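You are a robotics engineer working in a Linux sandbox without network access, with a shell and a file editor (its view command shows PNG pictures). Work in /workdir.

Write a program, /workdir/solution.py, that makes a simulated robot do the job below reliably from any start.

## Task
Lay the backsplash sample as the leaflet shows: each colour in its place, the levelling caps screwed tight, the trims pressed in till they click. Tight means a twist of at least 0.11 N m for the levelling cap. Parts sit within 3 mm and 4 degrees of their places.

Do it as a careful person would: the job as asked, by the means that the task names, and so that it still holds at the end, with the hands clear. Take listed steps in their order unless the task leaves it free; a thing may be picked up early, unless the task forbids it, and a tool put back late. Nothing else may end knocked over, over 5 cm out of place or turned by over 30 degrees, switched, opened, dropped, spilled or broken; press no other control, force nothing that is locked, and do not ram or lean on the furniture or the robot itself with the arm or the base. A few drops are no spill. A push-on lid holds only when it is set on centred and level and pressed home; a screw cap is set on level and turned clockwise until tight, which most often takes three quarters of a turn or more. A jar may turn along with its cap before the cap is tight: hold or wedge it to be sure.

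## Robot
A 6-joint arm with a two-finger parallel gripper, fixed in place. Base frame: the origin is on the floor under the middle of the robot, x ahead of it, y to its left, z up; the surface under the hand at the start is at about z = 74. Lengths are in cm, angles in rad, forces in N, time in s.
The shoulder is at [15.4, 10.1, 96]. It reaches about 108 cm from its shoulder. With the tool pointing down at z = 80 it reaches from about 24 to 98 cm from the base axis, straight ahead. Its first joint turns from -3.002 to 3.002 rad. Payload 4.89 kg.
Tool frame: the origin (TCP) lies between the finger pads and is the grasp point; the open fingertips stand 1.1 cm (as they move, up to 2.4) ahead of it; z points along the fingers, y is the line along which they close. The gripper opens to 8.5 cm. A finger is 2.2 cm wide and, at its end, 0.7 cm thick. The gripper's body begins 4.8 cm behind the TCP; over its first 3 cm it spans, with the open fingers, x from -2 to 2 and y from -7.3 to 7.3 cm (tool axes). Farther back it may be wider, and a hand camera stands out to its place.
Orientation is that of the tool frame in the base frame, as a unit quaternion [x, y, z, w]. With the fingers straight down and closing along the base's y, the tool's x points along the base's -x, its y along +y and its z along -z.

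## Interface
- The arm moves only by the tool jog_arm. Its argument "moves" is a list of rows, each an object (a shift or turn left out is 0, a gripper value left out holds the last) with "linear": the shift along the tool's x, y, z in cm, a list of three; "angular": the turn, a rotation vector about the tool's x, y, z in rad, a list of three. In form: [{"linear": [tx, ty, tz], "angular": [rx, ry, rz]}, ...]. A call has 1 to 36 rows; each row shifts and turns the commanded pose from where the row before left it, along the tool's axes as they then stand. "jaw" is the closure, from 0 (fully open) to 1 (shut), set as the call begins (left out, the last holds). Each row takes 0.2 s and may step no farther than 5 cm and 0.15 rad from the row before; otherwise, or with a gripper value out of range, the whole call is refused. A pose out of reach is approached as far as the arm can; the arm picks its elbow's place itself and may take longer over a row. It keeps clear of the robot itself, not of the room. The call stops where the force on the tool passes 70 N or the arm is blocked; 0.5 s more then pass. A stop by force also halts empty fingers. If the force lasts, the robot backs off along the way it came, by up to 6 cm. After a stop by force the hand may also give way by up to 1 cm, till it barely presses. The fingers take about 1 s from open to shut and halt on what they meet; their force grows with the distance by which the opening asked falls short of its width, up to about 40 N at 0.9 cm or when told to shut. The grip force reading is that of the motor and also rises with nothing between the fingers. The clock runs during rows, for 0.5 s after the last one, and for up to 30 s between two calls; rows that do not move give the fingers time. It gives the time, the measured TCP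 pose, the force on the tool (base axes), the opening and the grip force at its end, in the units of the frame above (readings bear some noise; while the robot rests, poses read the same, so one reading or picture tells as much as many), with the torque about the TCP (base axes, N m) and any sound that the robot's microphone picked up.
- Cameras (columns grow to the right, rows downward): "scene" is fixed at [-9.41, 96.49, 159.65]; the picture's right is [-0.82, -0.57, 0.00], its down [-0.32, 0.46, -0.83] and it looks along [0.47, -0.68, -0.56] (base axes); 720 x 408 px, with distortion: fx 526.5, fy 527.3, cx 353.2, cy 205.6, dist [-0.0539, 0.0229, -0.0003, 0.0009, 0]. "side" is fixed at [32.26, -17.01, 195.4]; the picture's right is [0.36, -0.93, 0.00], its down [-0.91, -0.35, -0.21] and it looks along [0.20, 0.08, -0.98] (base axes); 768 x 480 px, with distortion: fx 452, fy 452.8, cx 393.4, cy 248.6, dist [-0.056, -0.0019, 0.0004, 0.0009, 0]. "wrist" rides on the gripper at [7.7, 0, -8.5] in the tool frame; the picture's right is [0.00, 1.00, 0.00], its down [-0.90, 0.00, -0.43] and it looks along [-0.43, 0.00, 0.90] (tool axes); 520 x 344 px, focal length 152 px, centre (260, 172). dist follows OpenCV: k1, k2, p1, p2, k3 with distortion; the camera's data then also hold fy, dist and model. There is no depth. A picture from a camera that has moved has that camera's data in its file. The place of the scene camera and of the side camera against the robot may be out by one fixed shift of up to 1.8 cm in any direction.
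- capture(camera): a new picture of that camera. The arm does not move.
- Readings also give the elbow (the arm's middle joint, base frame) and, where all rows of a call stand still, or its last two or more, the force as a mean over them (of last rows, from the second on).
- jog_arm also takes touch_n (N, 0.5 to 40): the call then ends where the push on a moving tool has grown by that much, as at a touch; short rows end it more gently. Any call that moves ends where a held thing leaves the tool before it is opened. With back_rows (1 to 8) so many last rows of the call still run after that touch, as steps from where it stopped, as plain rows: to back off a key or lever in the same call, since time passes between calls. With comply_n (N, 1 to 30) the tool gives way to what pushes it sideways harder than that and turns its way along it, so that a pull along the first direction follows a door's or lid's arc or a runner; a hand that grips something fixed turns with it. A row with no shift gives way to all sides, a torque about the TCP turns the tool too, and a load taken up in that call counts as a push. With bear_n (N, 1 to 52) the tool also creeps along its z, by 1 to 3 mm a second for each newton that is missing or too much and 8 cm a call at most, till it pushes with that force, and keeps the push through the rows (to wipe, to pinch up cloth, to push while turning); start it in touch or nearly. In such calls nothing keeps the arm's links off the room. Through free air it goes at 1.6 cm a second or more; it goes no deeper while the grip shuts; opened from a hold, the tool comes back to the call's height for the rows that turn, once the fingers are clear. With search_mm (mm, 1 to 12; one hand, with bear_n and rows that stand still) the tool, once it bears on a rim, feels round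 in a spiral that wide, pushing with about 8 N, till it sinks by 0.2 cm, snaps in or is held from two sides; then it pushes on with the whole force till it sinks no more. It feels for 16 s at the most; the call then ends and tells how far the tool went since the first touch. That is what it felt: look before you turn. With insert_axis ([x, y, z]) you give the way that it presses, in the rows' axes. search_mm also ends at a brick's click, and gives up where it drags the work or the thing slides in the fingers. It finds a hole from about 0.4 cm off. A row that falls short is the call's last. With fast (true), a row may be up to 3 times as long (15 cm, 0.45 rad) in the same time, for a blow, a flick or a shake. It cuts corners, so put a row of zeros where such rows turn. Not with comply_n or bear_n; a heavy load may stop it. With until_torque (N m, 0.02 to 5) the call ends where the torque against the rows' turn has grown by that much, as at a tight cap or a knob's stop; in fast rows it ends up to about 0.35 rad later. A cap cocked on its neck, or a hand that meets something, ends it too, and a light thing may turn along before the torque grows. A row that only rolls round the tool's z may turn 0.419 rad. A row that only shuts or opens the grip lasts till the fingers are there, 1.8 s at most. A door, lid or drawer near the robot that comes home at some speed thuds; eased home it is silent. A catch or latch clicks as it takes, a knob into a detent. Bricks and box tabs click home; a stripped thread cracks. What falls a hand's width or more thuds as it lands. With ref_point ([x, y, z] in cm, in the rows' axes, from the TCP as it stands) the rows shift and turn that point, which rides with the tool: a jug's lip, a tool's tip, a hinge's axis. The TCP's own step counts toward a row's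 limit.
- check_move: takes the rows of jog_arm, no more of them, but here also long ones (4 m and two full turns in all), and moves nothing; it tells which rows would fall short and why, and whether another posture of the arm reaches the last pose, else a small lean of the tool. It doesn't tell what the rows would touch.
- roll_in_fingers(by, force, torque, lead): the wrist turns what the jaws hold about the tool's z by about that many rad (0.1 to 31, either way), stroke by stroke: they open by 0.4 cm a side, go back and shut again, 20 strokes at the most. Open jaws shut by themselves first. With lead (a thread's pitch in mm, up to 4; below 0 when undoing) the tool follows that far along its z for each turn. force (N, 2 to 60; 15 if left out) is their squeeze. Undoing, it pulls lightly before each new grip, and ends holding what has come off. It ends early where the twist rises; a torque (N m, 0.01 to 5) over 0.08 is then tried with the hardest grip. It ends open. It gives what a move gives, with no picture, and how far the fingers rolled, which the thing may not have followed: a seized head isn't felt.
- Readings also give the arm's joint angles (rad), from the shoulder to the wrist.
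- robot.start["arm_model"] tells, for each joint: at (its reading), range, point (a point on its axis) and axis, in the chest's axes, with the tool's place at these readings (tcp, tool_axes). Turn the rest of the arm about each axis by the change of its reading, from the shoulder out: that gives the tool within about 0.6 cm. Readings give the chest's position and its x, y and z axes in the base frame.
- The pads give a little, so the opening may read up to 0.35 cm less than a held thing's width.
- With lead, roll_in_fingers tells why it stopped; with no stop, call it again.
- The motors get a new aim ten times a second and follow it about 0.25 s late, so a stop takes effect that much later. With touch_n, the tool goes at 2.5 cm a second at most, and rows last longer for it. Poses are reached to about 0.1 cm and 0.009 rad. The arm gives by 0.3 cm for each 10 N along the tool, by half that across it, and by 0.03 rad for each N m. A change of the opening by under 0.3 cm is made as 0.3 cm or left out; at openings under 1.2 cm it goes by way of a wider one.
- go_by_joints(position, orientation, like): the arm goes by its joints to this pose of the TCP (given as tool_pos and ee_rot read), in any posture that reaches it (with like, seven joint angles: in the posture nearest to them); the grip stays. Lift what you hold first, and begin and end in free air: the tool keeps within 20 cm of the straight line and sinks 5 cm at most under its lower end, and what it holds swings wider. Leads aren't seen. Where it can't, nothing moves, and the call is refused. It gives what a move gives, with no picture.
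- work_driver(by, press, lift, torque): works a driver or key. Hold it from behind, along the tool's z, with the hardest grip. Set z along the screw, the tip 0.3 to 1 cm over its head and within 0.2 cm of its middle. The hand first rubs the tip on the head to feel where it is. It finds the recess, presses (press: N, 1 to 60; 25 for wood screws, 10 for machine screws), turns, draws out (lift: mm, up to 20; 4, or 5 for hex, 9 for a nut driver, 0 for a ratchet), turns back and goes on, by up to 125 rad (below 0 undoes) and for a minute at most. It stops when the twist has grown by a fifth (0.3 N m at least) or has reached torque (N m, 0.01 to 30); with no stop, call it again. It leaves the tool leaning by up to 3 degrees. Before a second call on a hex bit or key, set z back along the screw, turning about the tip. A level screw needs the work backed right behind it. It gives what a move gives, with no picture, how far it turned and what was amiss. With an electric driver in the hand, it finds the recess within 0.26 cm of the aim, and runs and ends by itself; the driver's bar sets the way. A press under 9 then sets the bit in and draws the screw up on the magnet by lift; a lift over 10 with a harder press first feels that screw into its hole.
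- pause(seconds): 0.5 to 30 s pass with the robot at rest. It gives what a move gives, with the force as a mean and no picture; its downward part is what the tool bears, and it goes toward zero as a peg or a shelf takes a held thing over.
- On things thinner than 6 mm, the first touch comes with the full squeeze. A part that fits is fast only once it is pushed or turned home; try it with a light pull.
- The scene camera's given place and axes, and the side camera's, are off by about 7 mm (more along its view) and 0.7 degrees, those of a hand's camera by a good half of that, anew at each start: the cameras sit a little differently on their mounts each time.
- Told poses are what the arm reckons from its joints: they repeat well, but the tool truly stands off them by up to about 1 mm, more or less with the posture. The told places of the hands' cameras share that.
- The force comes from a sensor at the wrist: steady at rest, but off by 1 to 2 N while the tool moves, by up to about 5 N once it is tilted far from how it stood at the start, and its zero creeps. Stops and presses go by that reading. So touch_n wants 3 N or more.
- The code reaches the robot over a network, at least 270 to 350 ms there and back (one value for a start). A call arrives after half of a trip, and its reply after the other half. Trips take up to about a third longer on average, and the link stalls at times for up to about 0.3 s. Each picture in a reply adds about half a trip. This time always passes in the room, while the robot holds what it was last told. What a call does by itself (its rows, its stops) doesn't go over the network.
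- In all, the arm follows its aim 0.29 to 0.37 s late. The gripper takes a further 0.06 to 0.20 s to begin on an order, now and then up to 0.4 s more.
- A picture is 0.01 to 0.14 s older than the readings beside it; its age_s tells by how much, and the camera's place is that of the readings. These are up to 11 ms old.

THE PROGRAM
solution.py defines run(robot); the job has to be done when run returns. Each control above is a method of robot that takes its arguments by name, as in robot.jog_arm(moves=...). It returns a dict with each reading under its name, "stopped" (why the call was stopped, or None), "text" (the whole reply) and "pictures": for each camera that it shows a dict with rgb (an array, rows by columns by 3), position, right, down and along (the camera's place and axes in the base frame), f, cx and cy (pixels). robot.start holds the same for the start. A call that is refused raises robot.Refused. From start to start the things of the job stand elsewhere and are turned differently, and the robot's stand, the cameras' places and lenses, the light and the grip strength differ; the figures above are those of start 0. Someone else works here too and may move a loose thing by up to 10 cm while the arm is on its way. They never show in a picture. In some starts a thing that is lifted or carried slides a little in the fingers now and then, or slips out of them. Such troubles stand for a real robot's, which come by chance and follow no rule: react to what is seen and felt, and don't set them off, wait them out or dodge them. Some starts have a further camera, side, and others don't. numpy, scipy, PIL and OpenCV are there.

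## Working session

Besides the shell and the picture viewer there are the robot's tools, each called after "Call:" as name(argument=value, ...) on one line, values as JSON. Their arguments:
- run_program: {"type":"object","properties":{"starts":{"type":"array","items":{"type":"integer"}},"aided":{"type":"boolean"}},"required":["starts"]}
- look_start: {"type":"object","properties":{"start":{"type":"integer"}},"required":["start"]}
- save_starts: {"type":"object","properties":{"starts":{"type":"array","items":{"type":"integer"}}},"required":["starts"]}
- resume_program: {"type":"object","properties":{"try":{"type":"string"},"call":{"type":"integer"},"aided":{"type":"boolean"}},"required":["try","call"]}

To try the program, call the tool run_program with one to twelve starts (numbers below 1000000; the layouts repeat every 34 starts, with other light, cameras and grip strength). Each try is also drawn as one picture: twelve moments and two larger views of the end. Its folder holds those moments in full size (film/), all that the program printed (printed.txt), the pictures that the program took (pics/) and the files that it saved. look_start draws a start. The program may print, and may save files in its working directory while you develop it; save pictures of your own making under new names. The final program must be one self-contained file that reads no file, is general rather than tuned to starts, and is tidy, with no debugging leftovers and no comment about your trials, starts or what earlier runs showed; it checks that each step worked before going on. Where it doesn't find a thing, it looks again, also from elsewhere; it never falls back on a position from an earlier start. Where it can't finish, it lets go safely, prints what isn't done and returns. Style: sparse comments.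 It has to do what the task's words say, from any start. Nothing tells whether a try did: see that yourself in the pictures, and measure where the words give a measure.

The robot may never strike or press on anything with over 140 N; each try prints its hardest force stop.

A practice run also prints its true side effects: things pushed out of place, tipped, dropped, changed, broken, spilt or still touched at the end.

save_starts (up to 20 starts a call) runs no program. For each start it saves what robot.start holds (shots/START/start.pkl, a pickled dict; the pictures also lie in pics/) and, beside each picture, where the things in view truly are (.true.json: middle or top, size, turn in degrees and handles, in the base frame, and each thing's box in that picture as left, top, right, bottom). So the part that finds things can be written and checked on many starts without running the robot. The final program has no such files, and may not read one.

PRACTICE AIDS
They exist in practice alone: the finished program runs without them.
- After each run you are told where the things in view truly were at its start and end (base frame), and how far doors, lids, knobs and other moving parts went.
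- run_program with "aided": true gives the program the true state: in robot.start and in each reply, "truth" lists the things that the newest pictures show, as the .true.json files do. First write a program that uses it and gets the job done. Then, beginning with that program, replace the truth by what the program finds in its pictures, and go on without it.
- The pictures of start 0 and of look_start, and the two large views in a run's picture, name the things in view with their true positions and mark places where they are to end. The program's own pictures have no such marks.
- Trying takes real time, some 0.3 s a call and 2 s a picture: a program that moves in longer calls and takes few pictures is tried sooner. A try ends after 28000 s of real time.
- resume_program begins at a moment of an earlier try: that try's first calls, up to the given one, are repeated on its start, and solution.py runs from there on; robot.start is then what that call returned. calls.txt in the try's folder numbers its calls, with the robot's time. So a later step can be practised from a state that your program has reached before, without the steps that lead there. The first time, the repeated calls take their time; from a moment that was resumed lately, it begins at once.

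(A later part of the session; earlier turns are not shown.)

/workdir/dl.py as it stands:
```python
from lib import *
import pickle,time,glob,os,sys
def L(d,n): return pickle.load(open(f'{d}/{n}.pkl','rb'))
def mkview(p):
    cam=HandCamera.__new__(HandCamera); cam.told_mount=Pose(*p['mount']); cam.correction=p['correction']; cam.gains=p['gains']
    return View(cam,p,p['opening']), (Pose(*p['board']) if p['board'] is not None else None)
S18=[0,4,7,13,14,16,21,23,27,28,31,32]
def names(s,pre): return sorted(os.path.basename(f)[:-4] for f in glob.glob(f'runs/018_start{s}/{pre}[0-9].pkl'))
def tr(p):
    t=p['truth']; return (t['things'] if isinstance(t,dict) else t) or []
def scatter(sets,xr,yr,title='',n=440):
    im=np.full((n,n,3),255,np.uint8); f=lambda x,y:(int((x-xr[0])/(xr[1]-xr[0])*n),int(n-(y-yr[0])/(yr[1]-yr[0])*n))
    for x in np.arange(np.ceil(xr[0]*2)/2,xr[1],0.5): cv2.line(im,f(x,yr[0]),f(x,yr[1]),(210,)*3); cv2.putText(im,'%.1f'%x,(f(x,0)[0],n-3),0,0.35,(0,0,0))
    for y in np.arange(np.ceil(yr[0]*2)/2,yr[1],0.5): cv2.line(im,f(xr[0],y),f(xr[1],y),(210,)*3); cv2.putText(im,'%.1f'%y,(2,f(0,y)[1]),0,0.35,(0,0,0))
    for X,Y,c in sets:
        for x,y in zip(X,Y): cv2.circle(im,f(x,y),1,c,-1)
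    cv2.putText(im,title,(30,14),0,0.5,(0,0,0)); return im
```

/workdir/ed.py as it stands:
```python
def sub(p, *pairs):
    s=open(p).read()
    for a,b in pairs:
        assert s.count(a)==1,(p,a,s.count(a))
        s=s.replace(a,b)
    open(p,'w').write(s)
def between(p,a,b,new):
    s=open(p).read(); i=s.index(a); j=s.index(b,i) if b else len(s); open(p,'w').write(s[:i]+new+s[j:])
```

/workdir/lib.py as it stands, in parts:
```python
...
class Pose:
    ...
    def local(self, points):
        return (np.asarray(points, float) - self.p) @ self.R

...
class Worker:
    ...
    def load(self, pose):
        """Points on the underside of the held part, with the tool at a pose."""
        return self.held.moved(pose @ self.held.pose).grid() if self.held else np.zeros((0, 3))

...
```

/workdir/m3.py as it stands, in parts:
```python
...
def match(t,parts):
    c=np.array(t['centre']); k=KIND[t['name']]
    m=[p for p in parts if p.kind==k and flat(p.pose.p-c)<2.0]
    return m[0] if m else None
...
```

```bash
cd /workdir && sed -n '/c481 /,/c498 /p' runs/041_start187/log.txt | cut -c1-170; echo; grep -n "" runs/041_start191/log.txt | sed -n '/c224 /,/c290 /p' | cut -c1-175 | grep -v "PIC\|go<look_at"
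```

```text
  c481 PIC p88 _look4<look_at
STRAY cap p88 at [-12.1, 15.1, -0.5] fill 0.87 err [-0.0, -0.1, -0.0] yaw 6 tilt 97/104
fetch cap True (0.68, 4.5, [-0.1, 0.9, 1.9])
  c482 t1161 grip<pick p [77.4, 24.24, 90.94] y-1.271 F [-0.1, -0.2, 0.3] T [0.02, 0.0, 0.01] op 4.48/0  
  c483 t1165 go<pick p [78.22, 24.51, 79.71] y-1.783 F [-0.8, -0.5, 0.2] T [0.09, -0.07, 0.08] op 4.48/0  
  c484 t1168 touch<pick p [77.92, 23.3, 76.7] y-1.785 F [-0.4, -0.5, -0.1] T [0.08, -0.03, 0.05] op 4.48/0  
  c485 t1169 grip<pick p [77.92, 23.3, 76.71] y-1.785 F [-0.7, -0.3, -0.2] T [0.05, -0.05, 0.07] op 2.39/37  
  c486 t1172 touch<pick p [77.94, 23.28, 77.71] y-1.785 F [-1.3, 0.1, -0.2] T [0.0, -0.14, 0.1] op 2.39/37  
  c487 t1173 rise<pick p [77.88, 23.2, 80.73] y-1.785 F [-1.0, -0.2, -0.7] T [0.02, -0.11, 0.07] op 2.39/36  
  c488 t1182 go<tip_cap p [74.55, 37.11, 82.89] y1.955 F [2.7, -0.2, -1.3] T [-0.02, 0.12, -0.06] op 2.39/37  
  c489 t1186 go<tip_cap p [73.77, 40.39, 80.4] y2.613 F [2.1, -0.2, -1.7] T [-0.09, 0.03, -0.14] op 2.39/37  
  c490 t1190 touch<tip_cap p [73.75, 40.41, 77.43] y2.613 F [2.5, 0.2, -1.3] T [-0.09, 0.07, -0.2] op 2.39/37 stopped in row 15: the force on the tool changed by as much 
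  c491 t1191 grip<let_go p [73.75, 40.41, 77.43] y2.613 F [2.5, -0.2, -1.4] T [-0.07, 0.08, -0.18] op 5.00/0  
  c492 t1193 rise<let_go p [73.75, 40.41, 79.85] y2.613 F [2.0, -0.2, -1.9] T [-0.1, -0.03, -0.14] op 5.00/0  
  c493 t1195 rise<tip_cap p [73.72, 40.41, 83.84] y2.613 F [2.8, -0.5, -1.3] T [-0.04, 0.1, -0.14] op 5.00/0  
  c494 t1197 grip<look_at p [73.72, 40.42, 83.86] y2.613 F [2.9, -0.4, -1.4] T [-0.05, 0.1, -0.15] op 6.99/0  
PROBLEM screw_cap the arm cannot go that way
  c495 t1199 recover<_run_code p [73.72, 40.42, 83.85] y2.613 F [3.0, -0.4, -1.4] T [-0.06, 0.09, -0.17] op 6.99/0  
  c496 t1201 rise<recover p [73.73, 40.4, 88.91] y2.613 F [1.7, -0.5, -1.5] T [-0.06, -0.03, -0.07] op 6.99/0  
PROBLEM screw_cap the arm cannot go that way
  c497 t1204 recover<_run_code p [73.73, 40.41, 88.92] y2.613 F [1.8, -0.3, -1.8] T [-0.08, -0.02, -0.11] op 6.99/0  
  c498 t1206 rise<recover p [73.69, 40.4, 93.88] y2.613 F [2.2, 0.3, -2.2] T [-0.15, -0.02, -0.21] op 6.99/0  

299:  c224 t513 grip<_bring2 p [68.5, -1.79, 86.32] y-1.598 F [-0.1, -0.7, -0.9] T [0.07, 0.04, -0.08] op 0.00/35  
300:PROBLEM lay_rows forced drop
301:  c225 t514 recover<_run_code p [68.5, -1.79, 86.32] y-1.598 F [-0.1, -0.3, -1.3] T [0.01, 0.06, -0.06] op 0.00/35  
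302:LOST tile [11.8, 5.9, 10.3]
303:  c226 t516 rise<recover p [68.52, -1.77, 91.37] y-1.598 F [-0.3, -0.4, -1.0] T [0.02, 0.03, -0.08] op 0.00/35  
304:  c227 t518 grip<look_at p [68.52, -1.77, 91.37] y-1.598 F [-0.2, -0.3, -0.8] T [0.01, 0.02, -0.08] op 7.00/0  
307:track [-0.0, 0.02] 0.06 0.88 0.61
308:tile (0, 0) amber 0 0.58 [0.05, 0.02] -0.1
309:tile (-1, 0) white 0 0.94 [0.01, 0.03] -0.1
310:tile (1, 0) teal 0 0.59 [-0.03, -0.01] -1.0
311:tile (0, 1) white 0 0.86 [-0.0, 0.63] -0.1
312:tile (-1, 1) teal 0 0.99 [-0.43, 1.34] 0.3
321:STRAY amber tile p52 at [12.0, 5.3, 0.4] fill 0.96 err [0.2, 0.0, -0.1] yaw -0 tilt 2/0
322:fetch amber tile True (-0.53, 5.6, [3.9, -0.0, 0.5])
323:  c238 t551 grip<drag p [68.05, 0.37, 91.0] y-2.277 F [-0.6, -0.7, 0.7] T [0.08, -0.06, -0.01] op 0.00/35  
324:  c239 t556 go<drag p [67.85, -2.01, 81.5] y-0.032 F [0.1, -0.4, 0.6] T [0.06, 0.02, 0.0] op 0.00/35  
325:  c240 t560 touch<drag p [67.88, -2.0, 79.41] y-0.032 F [0.2, 0.2, 0.2] T [-0.02, 0.04, -0.01] op 0.00/35 stopped in row 17: the force on the tool changed by as much  
326:  c241 t562 drag<fetch p [67.88, -2.0, 79.39] y-0.032 F [-2.4, 0.6, 7.3] T [0.0, 0.0, 0.0] op 0.00/34  
327:  c242 t563 touch<drag p [67.89, -2.78, 79.4] y-0.030 F [-0.6, -0.5, 0.7] T [0.08, -0.05, 0.0] op 0.00/35 stopped in row 4: the force on the tool changed by as much a 
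328:  c243 t564 rise<drag p [67.86, -2.77, 81.38] y-0.030 F [0.2, -0.7, -0.3] T [0.11, 0.04, -0.02] op 0.00/35  
329:  c244 t567 grip<look_at p [67.87, -2.77, 81.38] y-0.030 F [-0.2, -0.5, -0.2] T [0.1, -0.03, -0.02] op 6.97/0  
332:track [-0.02, 0.03] 0.07 0.96 0.65
341:STRAY amber tile p57 at [12.0, 5.2, 0.5] fill 0.94 err [-0.0, -0.0, -0.0] yaw 1 tilt 5/0
342:fetch amber tile True (-0.66, 5.6, [3.9, -0.0, 0.3])
343:  c255 t597 grip<drag p [68.07, 0.45, 90.99] y-2.295 F [-1.0, -0.5, 0.2] T [0.06, -0.13, -0.01] op 0.00/35  
344:  c256 t602 go<drag p [67.81, -1.98, 81.46] y-0.036 F [-0.1, -0.2, 0.6] T [0.05, 0.0, 0.0] op 0.00/35  
345:  c257 t607 touch<drag p [67.83, -1.98, 79.42] y-0.036 F [-0.3, -0.4, 0.0] T [0.05, -0.02, 0.02] op 0.00/35 stopped in row 18: the force on the tool changed by as much  
346:  c258 t608 drag<fetch p [67.84, -1.98, 79.4] y-0.036 F [-2.7, -0.1, 6.5] T [0.08, -0.06, 0.02] op 0.00/34  
347:  c259 t610 touch<drag p [67.91, -2.99, 79.4] y-0.034 F [0.3, -3.0, 4.1] T [0.05, 0.02, -0.01] op 0.00/34 stopped in row 4: the force on the tool changed by as much a 
348:  c260 t611 rise<drag p [67.82, -2.9, 81.09] y-0.034 F [-0.7, -0.2, -1.0] T [0.03, -0.09, -0.03] op 0.00/35  
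349:  c261 t613 grip<look_at p [67.83, -2.89, 81.12] y-0.034 F [-0.2, 0.0, -0.8] T [0.0, -0.02, -0.04] op 6.97/0  
352:track [-0.0, 0.02] 0.03 0.95 0.64
361:STRAY amber tile p62 at [11.7, 5.3, 0.5] fill 0.94 err [0.1, -0.1, -0.0] yaw 1 tilt 6/0
362:fetch amber tile True (-0.58, 5.6, [0.0, 0.0, 0.5])
363:  c272 t644 grip<drag p [67.43, 0.9, 91.01] y-1.651 F [-0.2, -1.1, 0.2] T [0.16, -0.03, -0.01] op 0.00/31  
364:  c273 t649 go<drag p [67.96, -1.72, 81.43] y-0.032 F [0.5, 0.0, 0.1] T [0.01, 0.07, 0.01] op 0.00/32  
365:  c274 t653 touch<drag p [67.96, -1.72, 79.42] y-0.032 F [-0.6, 0.0, 0.8] T [0.02, -0.02, 0.01] op 0.00/32 stopped in row 16: the force on the tool changed by as much  
366:  c275 t654 drag<fetch p [67.96, -1.72, 79.4] y-0.032 F [-2.5, 0.5, 7.2] T [0.0, -0.02, 0.01] op 0.00/34  
367:  c276 t656 touch<drag p [68.02, -3.13, 79.39] y-0.032 F [-0.8, -2.1, 4.1] T [-0.03, -0.03, -0.02] op 0.00/34 stopped in row 6: the force on the tool changed by as much a 
368:  c277 t657 rise<drag p [67.98, -2.99, 81.09] y-0.030 F [0.0, -0.2, -0.2] T [0.01, 0.02, -0.04] op 0.00/31  
369:  c278 t659 grip<look_at p [67.97, -3.0, 81.11] y-0.032 F [0.5, -0.2, -0.4] T [0.03, 0.07, -0.02] op 7.00/0  
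372:track [-0.02, 0.02] 0.09 0.96 0.65
381:STRAY amber tile p67 at [12.0, 5.4, 0.4] fill 0.94 err [0.1, -0.0, -0.1] yaw 1 tilt 5/0
382:fetch amber tile True (-0.44, 5.6, [0.0, 0.0, 0.5])
383:  c289 t691 grip<drag p [67.33, 0.79, 90.97] y-1.585 F [-0.6, -0.5, -0.8] T [0.09, -0.09, 0.0] op 0.00/34  
384:  c290 t696 go<drag p [68.05, -1.99, 81.41] y-0.034 F [-0.2, -0.1, 0.1] T [0.02, -0.01, 0.01] op 0.00/34  
```

```bash
cd /workdir && grep -v "^  c" runs/041_start203/log.txt | grep -n "tile (1, -1)\|pushed (1, -1)\|PROBLEM\|track\|top 1 -1\|STRAY\|cap top" | tail -60 | cut -c1-150; grep "^board" runs/041_*/log.txt | cut -c1-80
```

```text
2:track [-0.01, 0.03] -0.02 0.86 0.82
6:track [-0.01, 0.04] 0.07 0.83 0.83
11:track [-0.02, 0.04] 0.01 0.88 0.81
17:track [-0.01, 0.03] 0.03 0.89 0.77
23:track [-0.03, 0.03] 0.05 0.92 0.78
27:track [-0.04, 0.03] 0.02 0.96 0.78
34:track [-0.03, 0.03] 0.03 0.88 0.72
42:track [-0.01, 0.02] 0.04 0.85 0.68
51:track [-0.02, 0.01] 0.03 0.88 0.66
63:track [-0.03, 0.03] 0.01 0.72 0.79
70:track [-0.03, 0.03] -0.02 0.95 0.78
81:track [-0.03, 0.03] 0.0 0.91 0.79
92:track [-0.02, 0.04] 0.04 0.88 0.74
103:top 1 -1 1.06
104:track [-0.03, -0.01] -0.11 0.93 0.64
113:tile (1, -1) white 0 0.93 [0.33, -1.09] 0.0
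116:pushed (1, -1) 1 1.09 -0.0 False
118:pushed (1, -1) 0 0.33 -0.03 False
119:track [-0.02, 0.03] -0.02 0.78 0.81
128:tile (1, -1) white 0 0.92 [-0.07, 0.11] 0.2
129:track [-0.02, 0.03] -0.0 0.97 0.81
133:cap top 3.78
134:track [-0.02, 0.03] -0.02 0.9 0.77
139:cap top 3.75
140:track [-0.03, 0.04] 0.03 0.92 0.73
141:PROBLEM screw_cap forced drop
143:track [-0.04, 0.05] -0.03 0.92 0.77
144:STRAY cap p60 at [-0.9, -2.4, 2.1] fill 0.84 err [0.1, 0.1, -0.3] yaw -6 tilt 2/0
146:track [-0.03, 0.06] 0.04 0.92 0.78
147:PROBLEM screw_cap forced drop
149:track [-0.04, 0.06] -0.03 0.96 0.77
150:STRAY cap p67 at [-3.5, -18.3, -0.6] fill 0.88 err [0.1, -0.0, -0.2] yaw 53 tilt 103/104
152:STRAY cap p71 at [-8.9, -19.7, -0.8] fill 0.90 err [0.1, 0.0, -0.2] yaw 73 tilt 0/0
153:PROBLEM screw_cap forced drop
155:track [-0.02, 0.02] -0.0 0.95 0.77
156:STRAY cap p77 at [-10.8, -14.9, -0.8] fill 0.90 err [0.1, -0.0, -0.1] yaw -77 tilt 1/0
160:cap top 3.78
161:track [-0.01, 0.04] 0.04 0.91 0.78
167:cap top 3.09
168:PROBLEM screw_cap the cap left the fingers
170:track [0.73, -0.53] -0.39 0.91 0.87
171:STRAY cap p87 at [12.9, -11.3, -0.7] fill 0.92 err [0.1, 0.0, -0.1] yaw -53 tilt 4/0
173:track [0.02, -0.01] 0.05 0.94 0.77
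178:cap top 3.78
179:track [0.02, -0.0] 0.01 0.92 0.77
180:PROBLEM fit_trim forced drop
182:track [0.01, 0.0] 0.12 0.83 0.75
183:STRAY long trim p97 at [-1.1, 6.9, 2.1] fill 0.82 err [0.2, 0.3, -0.2] yaw -0 tilt 9/0
185:track [-0.0, -0.0] 0.04 0.83 0.75
192:track [-0.05, 0.03] 0.1 0.86 0.84
199:track [-0.07, -0.03] 0.27 0.91 0.84
200:PROBLEM fit_trim forced drop
202:track [0.0, 0.0] 0.0 0.96 0
203:STRAY short trim p109 at [24.0, 9.6, -1.6] fill 0.90 err [0.1, -0.1, -0.4] yaw -0 tilt 1/90
212:track [0.0, 0.0] 0.0 0.9 0
219:track [0.0, 0.0] 0.0 0.85 0
220:track [0.0, 0.0] 0.0 0.97 0
runs/041_start176/log.txt:board [62.55, 19.96, 75.98] -1.5707 leaflet [-0.8, 24.
runs/041_start179/log.txt:board [62.62, 9.94, 75.89] -1.5751 leaflet [4.3, 23.0,
runs/041_start187/log.txt:board [62.53, 9.95, 75.96] -1.5724 leaflet [0.7, 24.0,
runs/041_start191/log.txt:board [62.63, 10.0, 75.99] -1.5715 leaflet [-2.0, 25.2
runs/041_start202/log.txt:board [62.58, 9.99, 75.94] -1.5706 leaflet [-5.5, 18.4
runs/041_start203/log.txt:board [62.63, 9.99, 75.93] -1.5703 leaflet [-0.7, 24.4
runs/041_start208/log.txt:board [72.54, 19.96, 75.98] -1.5717 leaflet [0.8, 20.0
runs/041_start214/log.txt:board [62.61, 9.94, 76.05] -1.5698 leaflet [-1.1, 23.2
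```

```bash
cd /workdir && grep -n "" runs/041_start203/log.txt | awk -F: '/cap top 3.09/{n=$1} {a[$1]=$0} END{for(i=n-22;i<n+16;i++)print a[i]}' | cut -c1-200 | grep -v PIC; ls runs/041_start203 | head -5; grep -v "^  c" runs/041_start191/log.txt | sed -n '30,200p' | grep -v "^track\|^tile\|^hold\|^seat" | cut -c1-120 | awk '{print}' | head -80
```

```text
636:  c474 t1345 grip<pick p [81.2, -33.5, 87.97] y-0.387 F [-0.1, 0.1, -0.1] T [0.0, 0.01, 0.04] op 4.49/0  
637:  c475 t1348 go<pick p [81.1, -33.53, 80.39] y-0.384 F [0.3, 0.3, 0.3] T [-0.02, 0.05, 0.04] op 4.49/0  
638:  c476 t1351 touch<pick p [81.13, -33.54, 77.18] y-0.394 F [-0.5, -0.7, 0.3] T [0.12, -0.07, 0.03] op 4.49/0  
639:  c477 t1353 grip<pick p [81.13, -33.54, 77.2] y-0.392 F [-0.3, -0.8, 0.3] T [0.12, -0.03, 0.03] op 2.48/41  
640:  c478 t1354 rise<pick p [81.14, -33.54, 80.17] y-0.392 F [0.1, 0.3, -0.5] T [-0.02, 0.03, 0.02] op 2.48/42  
641:  c479 t1359 go<bring p [59.98, 4.75, 82.72] y-1.574 F [0.1, -0.4, 0.0] T [0.08, 0.01, 0.04] op 2.48/42  
642:  c480 t1360 bring<_bring2 p [59.98, 4.75, 82.72] y-1.574 F [0.2, 0.0, 0.1] T [0.02, 0.02, 0.04] op 2.48/42  
644:hold cap  [0.09, 0.02, -0.05] [-0.0, -0.002, -0.0] 0.97
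645:  c482 t1362 screw_cap<_run_code p [59.99, 4.75, 82.21] y-1.574 F [0.1, -0.6, -0.4] T [0.1, 0.02, 0.03] op 2.48/42  
646:  c483 t1364 touch<sink p [59.93, 4.69, 81.45] y-1.574 F [0.4, -0.4, 0.0] T [0.08, 0.05, 0.03] op 2.48/42 stopped in row 7: the force on the tool changed by as much a 
647:cap on 0.31
648:  c484 t1392 roll<screw_cap p [60.02, 4.81, 81.09] y2.093 F [0.3, -0.5, -0.4] T [0.07, 0.05, 0.03] op 0.00/34 the grip shut on nothing 
649:roll the grip shut on nothing 1.89
650:  c485 t1394 roll<screw_cap p [60.02, 4.81, 81.09] y2.093 F [0.1, -0.1, 0.0] T [0.02, 0.02, 0.02] op 0.00/34 the jaws are shut, and hold nothing 
651:roll the jaws are shut, and hold nothing 1.89
652:  c486 t1397 roll<screw_cap p [60.02, 4.81, 81.09] y2.093 F [0.3, -0.3, -0.2] T [0.05, 0.06, 0.02] op 0.00/34 the jaws are shut, and hold nothing 
653:roll the jaws are shut, and hold nothing 1.89
654:  c487 t1398 rise<screw_cap p [59.97, 4.81, 83.65] y2.093 F [-0.3, -0.4, -0.9] T [0.07, -0.05, 0.04] op 0.00/34  
655:  c488 t1400 feel<screw_cap p [60.01, 4.71, 83.2] y2.093 F [-0.4, 0.1, -0.3] T [-0.01, -0.04, 0.05] op 0.00/34  
656:  c489 t1403 touch<feel p [60.08, 4.71, 81.41] y2.093 F [-0.1, 0.0, 0.3] T [0.02, 0.0, 0.03] op 0.00/34  
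657:cap top 3.09
658:  c490 t1405 rise<screw_cap p [60.06, 4.71, 82.37] y2.093 F [-0.2, -0.4, -0.6] T [0.07, 0.0, 0.03] op 0.00/34  
659:  c491 t1406 grip<unscrew p [60.05, 4.72, 82.38] y2.093 F [-0.3, -0.4, -0.6] T [0.07, -0.02, 0.03] op 3.99/0  
660:  c492 t1411 unscrew<screw_cap p [60.07, 4.71, 79.65] y-0.146 F [-0.1, -1.0, -0.2] T [0.15, 0.0, 0.03] op 3.99/0  
661:  c493 t1474 roll<unscrew p [59.83, 4.8, 80.09] y0.603 F [-0.2, -0.5, -0.3] T [0.1, -0.01, 0.04] op 1.29/0 it turns too hard, or the strokes slip, at about 0.12 N m 
662:  c494 t1475 grip<unscrew p [59.83, 4.8, 80.09] y0.603 F [0.0, -0.4, 0.1] T [0.06, 0.05, 0.02] op 0.59/42  
663:  c495 t1477 touch<unscrew p [59.83, 4.8, 80.09] y0.603 F [-0.8, -0.1, 0.1] T [0.06, 0.0, 0.06] op 0.59/40 stopped in row 4: the force on the tool changed by as much a 
664:PROBLEM screw_cap the cap left the fingers
665:  c496 t1479 recover<_run_code p [59.83, 4.8, 80.09] y0.603 F [0.1, -0.4, 0.0] T [0.1, 0.03, 0.01] op 0.59/42  
666:LOST cap [5.2, -2.8, 4.2]
667:  c497 t1481 rise<recover p [59.81, 4.78, 85.09] y0.603 F [0.0, 0.3, -17.8] T [0.0, -0.02, 0.03] op 0.59/42  
668:  c498 t1483 grip<look_at p [59.79, 4.75, 85.08] y0.603 F [0.1, -0.7, 0.1] T [0.12, 0.03, 0.04] op 7.00/0  
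669:  c499 t1486 go<look_at p [65.59, 9.95, 90.94] y0.004 F [-0.1, -0.7, -0.1] T [0.12, -0.02, 0.0] op 7.00/0  
671:track [0.73, -0.53] -0.39 0.91 0.87
672:  c501 t1490 go<look_at p [59.23, 4.03, 99.88] y0.074 F [-0.1, 0.2, -0.2] T [-0.01, -0.01, 0.02] op 7.00/0  
calls.txt
film
film.png
log.txt
p0.pkl
top 0 1 1.04
top -1 1 1.04
PROBLEM lay_rows the amber tile left the fingers
LOST tile [-23.3, -16.4, 3.5]
STRAY amber tile p38 at [-23.3, -16.4, -1.5] fill 0.95 err [0.2, -0.0, -0.0] yaw -1 tilt 3/0
PROBLEM lay_rows forced drop
LOST tile [4.7, 2.1, 9.4]
STRAY amber tile p44 at [4.6, 1.2, 2.2] fill 0.93 err [-0.0, -0.0, -0.4] yaw 0 tilt 25/28
fetch amber tile True (0.57, 7.8, [-1.3, -0.6, -0.4])
PROBLEM lay_rows the amber tile left the fingers
LOST tile [3.3, 1.2, 7.3]
PROBLEM lay_rows forced drop
LOST tile [11.8, 5.9, 10.3]
STRAY amber tile p52 at [12.0, 5.3, 0.4] fill 0.96 err [0.2, 0.0, -0.1] yaw -0 tilt 2/0
fetch amber tile True (-0.53, 5.6, [3.9, -0.0, 0.5])
STRAY amber tile p57 at [12.0, 5.2, 0.5] fill 0.94 err [-0.0, -0.0, -0.0] yaw 1 tilt 5/0
fetch amber tile True (-0.66, 5.6, [3.9, -0.0, 0.3])
STRAY amber tile p62 at [11.7, 5.3, 0.5] fill 0.94 err [0.1, -0.1, -0.0] yaw 1 tilt 6/0
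fetch amber tile True (-0.58, 5.6, [0.0, 0.0, 0.5])
STRAY amber tile p67 at [12.0, 5.4, 0.4] fill 0.94 err [0.1, -0.0, -0.1] yaw 1 tilt 5/0
fetch amber tile True (-0.44, 5.6, [0.0, 0.0, 0.5])
STRAY amber tile p72 at [12.0, 5.6, 0.3] fill 0.96 err [0.2, 0.0, -0.2] yaw -0 tilt 4/0
fetch amber tile True (-0.27, 5.6, [0.0, 0.0, 0.5])
STRAY amber tile p77 at [12.1, 5.6, 0.3] fill 0.96 err [0.1, -0.0, -0.2] yaw -0 tilt 3/0
fetch amber tile True (-0.27, 5.6, [0.0, 0.0, 0.5])
STRAY amber tile p82 at [11.9, 5.6, 0.4] fill 0.94 err [0.1, -0.1, -0.1] yaw 1 tilt 3/0
fetch amber tile True (-0.21, 5.6, [3.9, -0.0, 0.5])
STRAY amber tile p87 at [12.1, 5.6, 0.4] fill 0.96 err [0.1, -0.1, -0.1] yaw -0 tilt 3/0
fetch amber tile True (-0.27, 5.6, [0.0, 0.0, 0.5])
STRAY amber tile p92 at [11.9, 5.7, 0.4] fill 0.96 err [0.1, 0.0, -0.1] yaw -0 tilt 5/0
fetch amber tile True (-0.23, 5.6, [0.0, 0.0, 0.5])
STRAY amber tile p97 at [11.8, 5.7, 0.5] fill 0.96 err [0.1, 0.0, -0.0] yaw 1 tilt 2/0
fetch amber tile True (-0.02, 5.6, [3.9, 0.0, 0.5])
STRAY amber tile p102 at [12.0, 5.8, 0.5] fill 0.96 err [0.1, -0.0, -0.1] yaw 0 tilt 3/0
fetch amber tile True (-0.02, 5.6, [-3.9, -0.0, 0.5])
STRAY amber tile p107 at [14.4, 5.8, 0.4] fill 0.99 err [0.1, -0.0, -0.1] yaw -1 tilt 2/0
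fetch amber tile True (0.8, 7.8, [3.9, 0.0, 0.3])
NOTE scan amber tile [7.4, 0.5, 1.0]
top 1 1 1.03
NOTE scan amber tile [7.3, 0.5, 1.0]
pushed (0, 1) 1 0.69 -0.01 False
pushed (-1, 1) 1 1.36 -0.05 False
pushed (1, 1) 1 1.32 -0.08 True
pushed (-1, 1) 0 0.44 -0.02 False
pushed (1, 1) 0 0.43 -0.02 False
top 0 -1 1.03
NOTE scan amber tile [7.3, 0.2, 1.0]
STRAY amber tile p131 at [4.0, 0.4, 2.2] fill 0.56 err [0.0, 0.1, -0.1] yaw 2 tilt 18/21
STRAY amber tile p135 at [4.1, 0.4, 2.2] fill 0.61 err [0.0, -0.0, -0.1] yaw 1 tilt 24/21
STRAY amber tile p141 at [4.0, 0.3, 2.3] fill 0.66 err [-0.0, 0.1, -0.0] yaw 2 tilt 22/21
STRAY amber tile p154 at [4.0, 0.3, 2.1] fill 0.56 err [-0.1, 0.1, -0.2] yaw 2 tilt 21/21
STRAY amber tile p158 at [4.1, 0.3, 2.2] fill 0.59 err [-0.1, -0.0, -0.1] yaw 2 tilt 23/21
STRAY amber tile p161 at [4.2, 0.3, 2.1] fill 0.85 err [-0.1, -0.1, -0.2] yaw 2 tilt 19/21
STRAY amber tile p174 at [4.1, 0.4, 2.4] fill 0.54 err [-0.0, 0.0, 0.1] yaw 2 tilt 21/21
STRAY amber tile p178 at [4.0, 0.4, 2.2] fill 0.59 err [0.0, 0.1, -0.1] yaw 2 tilt 21/21
STRAY amber tile p181 at [4.2, 0.3, 2.1] fill 0.78 err [-0.1, -0.1, -0.2] yaw 2 tilt 18/21
STRAY amber tile p194 at [4.0, 0.3, 2.3] fill 0.55 err [-0.1, 0.1, -0.0] yaw 2 tilt 20/21
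STRAY amber tile p198 at [4.1, 0.3, 2.2] fill 0.60 err [-0.0, 0.0, -0.1] yaw 2 tilt 20/21
STRAY amber tile p201 at [4.2, 0.3, 2.0] fill 0.86 err [-0.1, -0.1, -0.3] yaw 1 tilt 19/21
STRAY amber tile p214 at [4.0, 0.3, 2.3] fill 0.57 err [-0.0, 0.1, -0.0] yaw 1 tilt 19/21
STRAY amber tile p218 at [4.1, 0.3, 2.2] fill 0.59 err [-0.0, 0.0, -0.1] yaw 2 tilt 23/21
STRAY amber tile p221 at [4.2, 0.3, 2.1] fill 0.78 err [-0.1, -0.1, -0.2] yaw 1 tilt 18/21
STRAY amber tile p234 at [4.1, 0.3, 2.3] fill 0.56 err [-0.1, 0.0, -0.0] yaw 2 tilt 20/21
STRAY amber tile p238 at [4.0, 0.3, 2.1] fill 0.61 err [-0.1, 0.0, -0.2] yaw 2 tilt 19/21
STRAY amber tile p241 at [4.2, 0.3, 2.1] fill 0.84 err [-0.0, -0.1, -0.2] yaw 2 tilt 22/21
STRAY amber tile p254 at [4.1, 0.4, 2.2] fill 0.56 err [-0.0, -0.0, -0.2] yaw 2 tilt 21/21
STRAY amber tile p258 at [4.0, 0.4, 2.2] fill 0.62 err [-0.0, 0.1, -0.2] yaw 2 tilt 21/21
STRAY amber tile p261 at [4.1, 0.3, 2.0] fill 0.82 err [-0.0, -0.0, -0.3] yaw 2 tilt 21/21
STRAY amber tile p274 at [4.1, 0.4, 2.1] fill 0.56 err [0.0, 0.0, -0.2] yaw 2 tilt 20/21
STRAY amber tile p278 at [4.0, 0.3, 2.2] fill 0.58 err [-0.1, 0.1, -0.1] yaw 2 tilt 21/21
STRAY amber tile p281 at [4.2, 0.3, 2.0] fill 0.77 err [-0.0, -0.1, -0.3] yaw 0 tilt 19/21
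STRAY amber tile p294 at [4.0, 0.3, 2.4] fill 0.56 err [-0.1, 0.1, 0.1] yaw 2 tilt 22/21
STRAY amber tile p298 at [4.0, 0.3, 2.1] fill 0.58 err [-0.0, 0.1, -0.2] yaw 3 tilt 18/21
STRAY amber tile p304 at [4.0, 0.3, 2.2] fill 0.65 err [-0.0, 0.0, -0.1] yaw 3 tilt 19/21
STRAY amber tile p308 at [4.0, 0.4, 2.2] fill 0.62 err [0.0, 0.1, -0.1] yaw 2 tilt 18/21
STRAY amber tile p314 at [4.1, 0.3, 2.2] fill 0.84 err [-0.0, -0.0, -0.1] yaw 1 tilt 20/21
STRAY amber tile p327 at [4.1, 0.3, 2.3] fill 0.55 err [-0.0, 0.0, -0.0] yaw 2 tilt 21/21
STRAY amber tile p331 at [4.0, 0.4, 2.2] fill 0.59 err [-0.0, 0.0, -0.1] yaw 2 tilt 21/21
STRAY amber tile p337 at [4.0, 0.4, 2.4] fill 0.67 err [0.0, 0.1, 0.1] yaw 1 tilt 24/21
STRAY amber tile p350 at [4.1, 0.3, 2.3] fill 0.56 err [-0.0, -0.1, -0.0] yaw 2 tilt 19/21
```

```bash
cd /workdir && cat k21.py | head -30; grep -h "^cap on\|^searched" runs/0{27,28,35,36,37,41}_*/log.txt | awk '{print $1,$2,$3}' | sed 's/cap on/on/' | awk '{k=$1" "sprintf("%.1f",$2); c[k]++} END{for(k in c)print k,c[k]}' | sort -k1,1 -k2,2n | tr '\n' ';'; echo; python3 - <<'E'
import glob,re,numpy as np
R=[]
for f in glob.glob('runs/04[01]_*/log.txt'):
    for l in open(f):
        m=re.match(r'STRAY (.*) p\d+ at .* fill (\S+) err \[(.*)\]',l)
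        if m:
            e=np.linalg.norm(eval(m.group(3))); R.append((m.group(1).split()[-1],float(m.group(2)),e,f[5:18],l.strip()))
for k in set(r[0] for r in R):
    g=sorted(r[1] for r in R if r[0]==k and r[2]<1.2); b=sorted(r[1] for r in R if r[0]==k and r[2]>=1.2)
    print(k,len(g),'good low',g[:4],'bad',b[-12:])
E
```

```text
from dl import *
from multiprocessing import Pool
def one(f):
    s=pickle.load(open(f,'rb')); d=os.path.dirname(f); P=lambda t:Part(t[0],t[1],Pose(t[2],t[3]),t[4]); part,F=P(s['part']),P(s['found'])
    if 'laid' not in s: return None
    Q=[L(d,n) for n in s['views']]; V=[mkview(p)[0] for p in Q]; b=mkview(Q[0])[1]
    T=[t for q in Q for t in tr(q) if part.kind in t['name']]
    err=min([np.linalg.norm(t['centre']-F.centre) for t in T]+[99])
    E=[evidence(v,part,s['known']) for v in V]
    corners=F.corners()-UP*F.size[2]/2
    if part.kind!='cap': corners-=np.sign(corners)*(0.2 if part.is_trim else 0.1)
    body=F.pose(corners+UP*F.size[2]/2)
    ins=np.concatenate([e[v.cover([body])>0] for v,e in zip(V,E)])
    fill=ins.sum()/max(abs(ins).sum(),0.3*len(ins),1)
    ring=np.concatenate([e[(v.cover([body],7)>0)&(v.cover([body],3)==0)] for v,e in zip(V,E)])
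    out=ring.sum()/max(abs(ring).sum(),1)
    return f[5:-4],part.colour or part.kind,err,fill,out,(ins==0).mean(),b.local(F.centre).round().tolist()
if __name__=='__main__':
    fs=[f for f in sorted(glob.glob('runs/0[23]*/s*.pkl')) if f[5:8]>='024' and not ('037_start179' in f and int(f.split('/s')[-1][:-4])>200)]
    with Pool(2) as P: R=[r for r in P.map(one,fs) if r]
    pickle.dump(R,open('/tmp/k21.pkl','wb'))
on -0.4 2;on -0.3 1;on -0.2 2;on -0.1 59;on -0.0 116;on 0.0 8;on 0.3 19;on 0.4 11;on 0.5 3;searched -0.0 1;
trim 23 good low [0.61, 0.68, 0.71, 0.77] bad [0.84]
tile 92 good low [0.54, 0.55, 0.55, 0.56] bad []
cap 27 good low [0.75, 0.82, 0.82, 0.84] bad []
tile_down 51 good low [0.97, 0.97, 0.97, 0.97] bad []
```

```bash
cd /workdir && python3 - <<'E'
from ed import sub
sub('k21.py',("    return f[5:-4],part.colour or part.kind,err,fill,out,(ins==0).mean(),b.local(F.centre).round().tolist()",
"    fl=lambda v,k:(v>0).sum()/max((v!=0).sum(),k*len(v),1)\n    return f[5:-4],part.colour or part.kind,err,fl(ins,0.4)-fl(ring,0.4),fl(ins,0.28)-fl(ring,0.4),(ins==0).mean(),b.local(F.centre).round().tolist()"),
("glob.glob('runs/0[23]*/s*.pkl')) if f[5:8]>='024'","glob.glob('runs/0[234]*/s*.pkl')) if f[5:8]>='024' and f[5:8] not in ('038','040') and not ('041_start191' in f and int(f.split('/s')[-1][:-4])>200)"))
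E
timeout 500 python3 k21.py; python3 - <<'E'
import pickle
R=pickle.load(open('/tmp/k21.pkl','rb'))
for k in ('white','amber','teal','cap'):
    g=sorted([r for r in R if r[1]==k and r[2]<1.2],key=lambda r:r[3]); b=sorted([r for r in R if r[1]==k and r[2]>=1.2],key=lambda r:-r[4])
    print(k,len(g),len(b)); print('  good',[(round(r[3],2),round(r[4],2)) for r in g[:8]]); print('  bad',[(round(r[3],2),round(r[4],2),r[0],round(r[2],1)) for r in b[:5]])
E
```

```text
white 38 0
  good [(np.float64(0.89), np.float64(0.89)), (np.float64(0.9), np.float64(0.9)), (np.float64(0.9), np.float64(0.9)), (np.float64(0.92), np.float64(0.92)), (np.float64(0.93), np.float64(0.93)), (np.float64(0.94), np.float64(0.94)), (np.float64(0.94), np.float64(0.94)), (np.float64(0.94), np.float64(0.94))]
  bad []
amber 82 11
  good [(np.float64(0.53), np.float64(0.76)), (np.float64(0.54), np.float64(0.78)), (np.float64(0.55), np.float64(0.79)), (np.float64(0.55), np.float64(0.79)), (np.float64(0.58), np.float64(0.83)), (np.float64(0.59), np.float64(0.84)), (np.float64(0.59), np.float64(0.85)), (np.float64(0.6), np.float64(0.86))]
  bad [(np.float64(0.84), np.float64(0.84), '026_start25/s76', np.float64(1.8)), (np.float64(0.83), np.float64(0.83), '026_start25/s66', np.float64(2.3)), (np.float64(0.83), np.float64(0.83), '026_start25/s56', np.float64(2.4)), (np.float64(0.83), np.float64(0.83), '026_start25/s71', np.float64(2.6)), (np.float64(0.83), np.float64(0.83), '026_start25/s37', np.float64(1.5))]
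teal 57 0
  good [(np.float64(0.93), np.float64(0.93)), (np.float64(0.94), np.float64(0.94)), (np.float64(0.94), np.float64(0.94)), (np.float64(0.95), np.float64(0.95)), (np.float64(0.95), np.float64(0.95)), (np.float64(0.95), np.float64(0.95)), (np.float64(0.96), np.float64(0.96)), (np.float64(0.96), np.float64(0.96))]
  bad []
cap 101 3
  good [(np.float64(0.74), np.float64(0.74)), (np.float64(0.77), np.float64(0.77)), (np.float64(0.78), np.float64(0.78)), (np.float64(0.79), np.float64(0.79)), (np.float64(0.8), np.float64(0.8)), (np.float64(0.81), np.float64(0.81)), (np.float64(0.81), np.float64(0.81)), (np.float64(0.82), np.float64(0.82))]
  bad [(np.float64(0.97), np.float64(0.97), '037_start179/s155', np.float64(1.2)), (np.float64(0.96), np.float64(0.96), '026_start28/s87', np.float64(1.4)), (np.float64(0.95), np.float64(0.95), '026_start5/s97', 99)]
```

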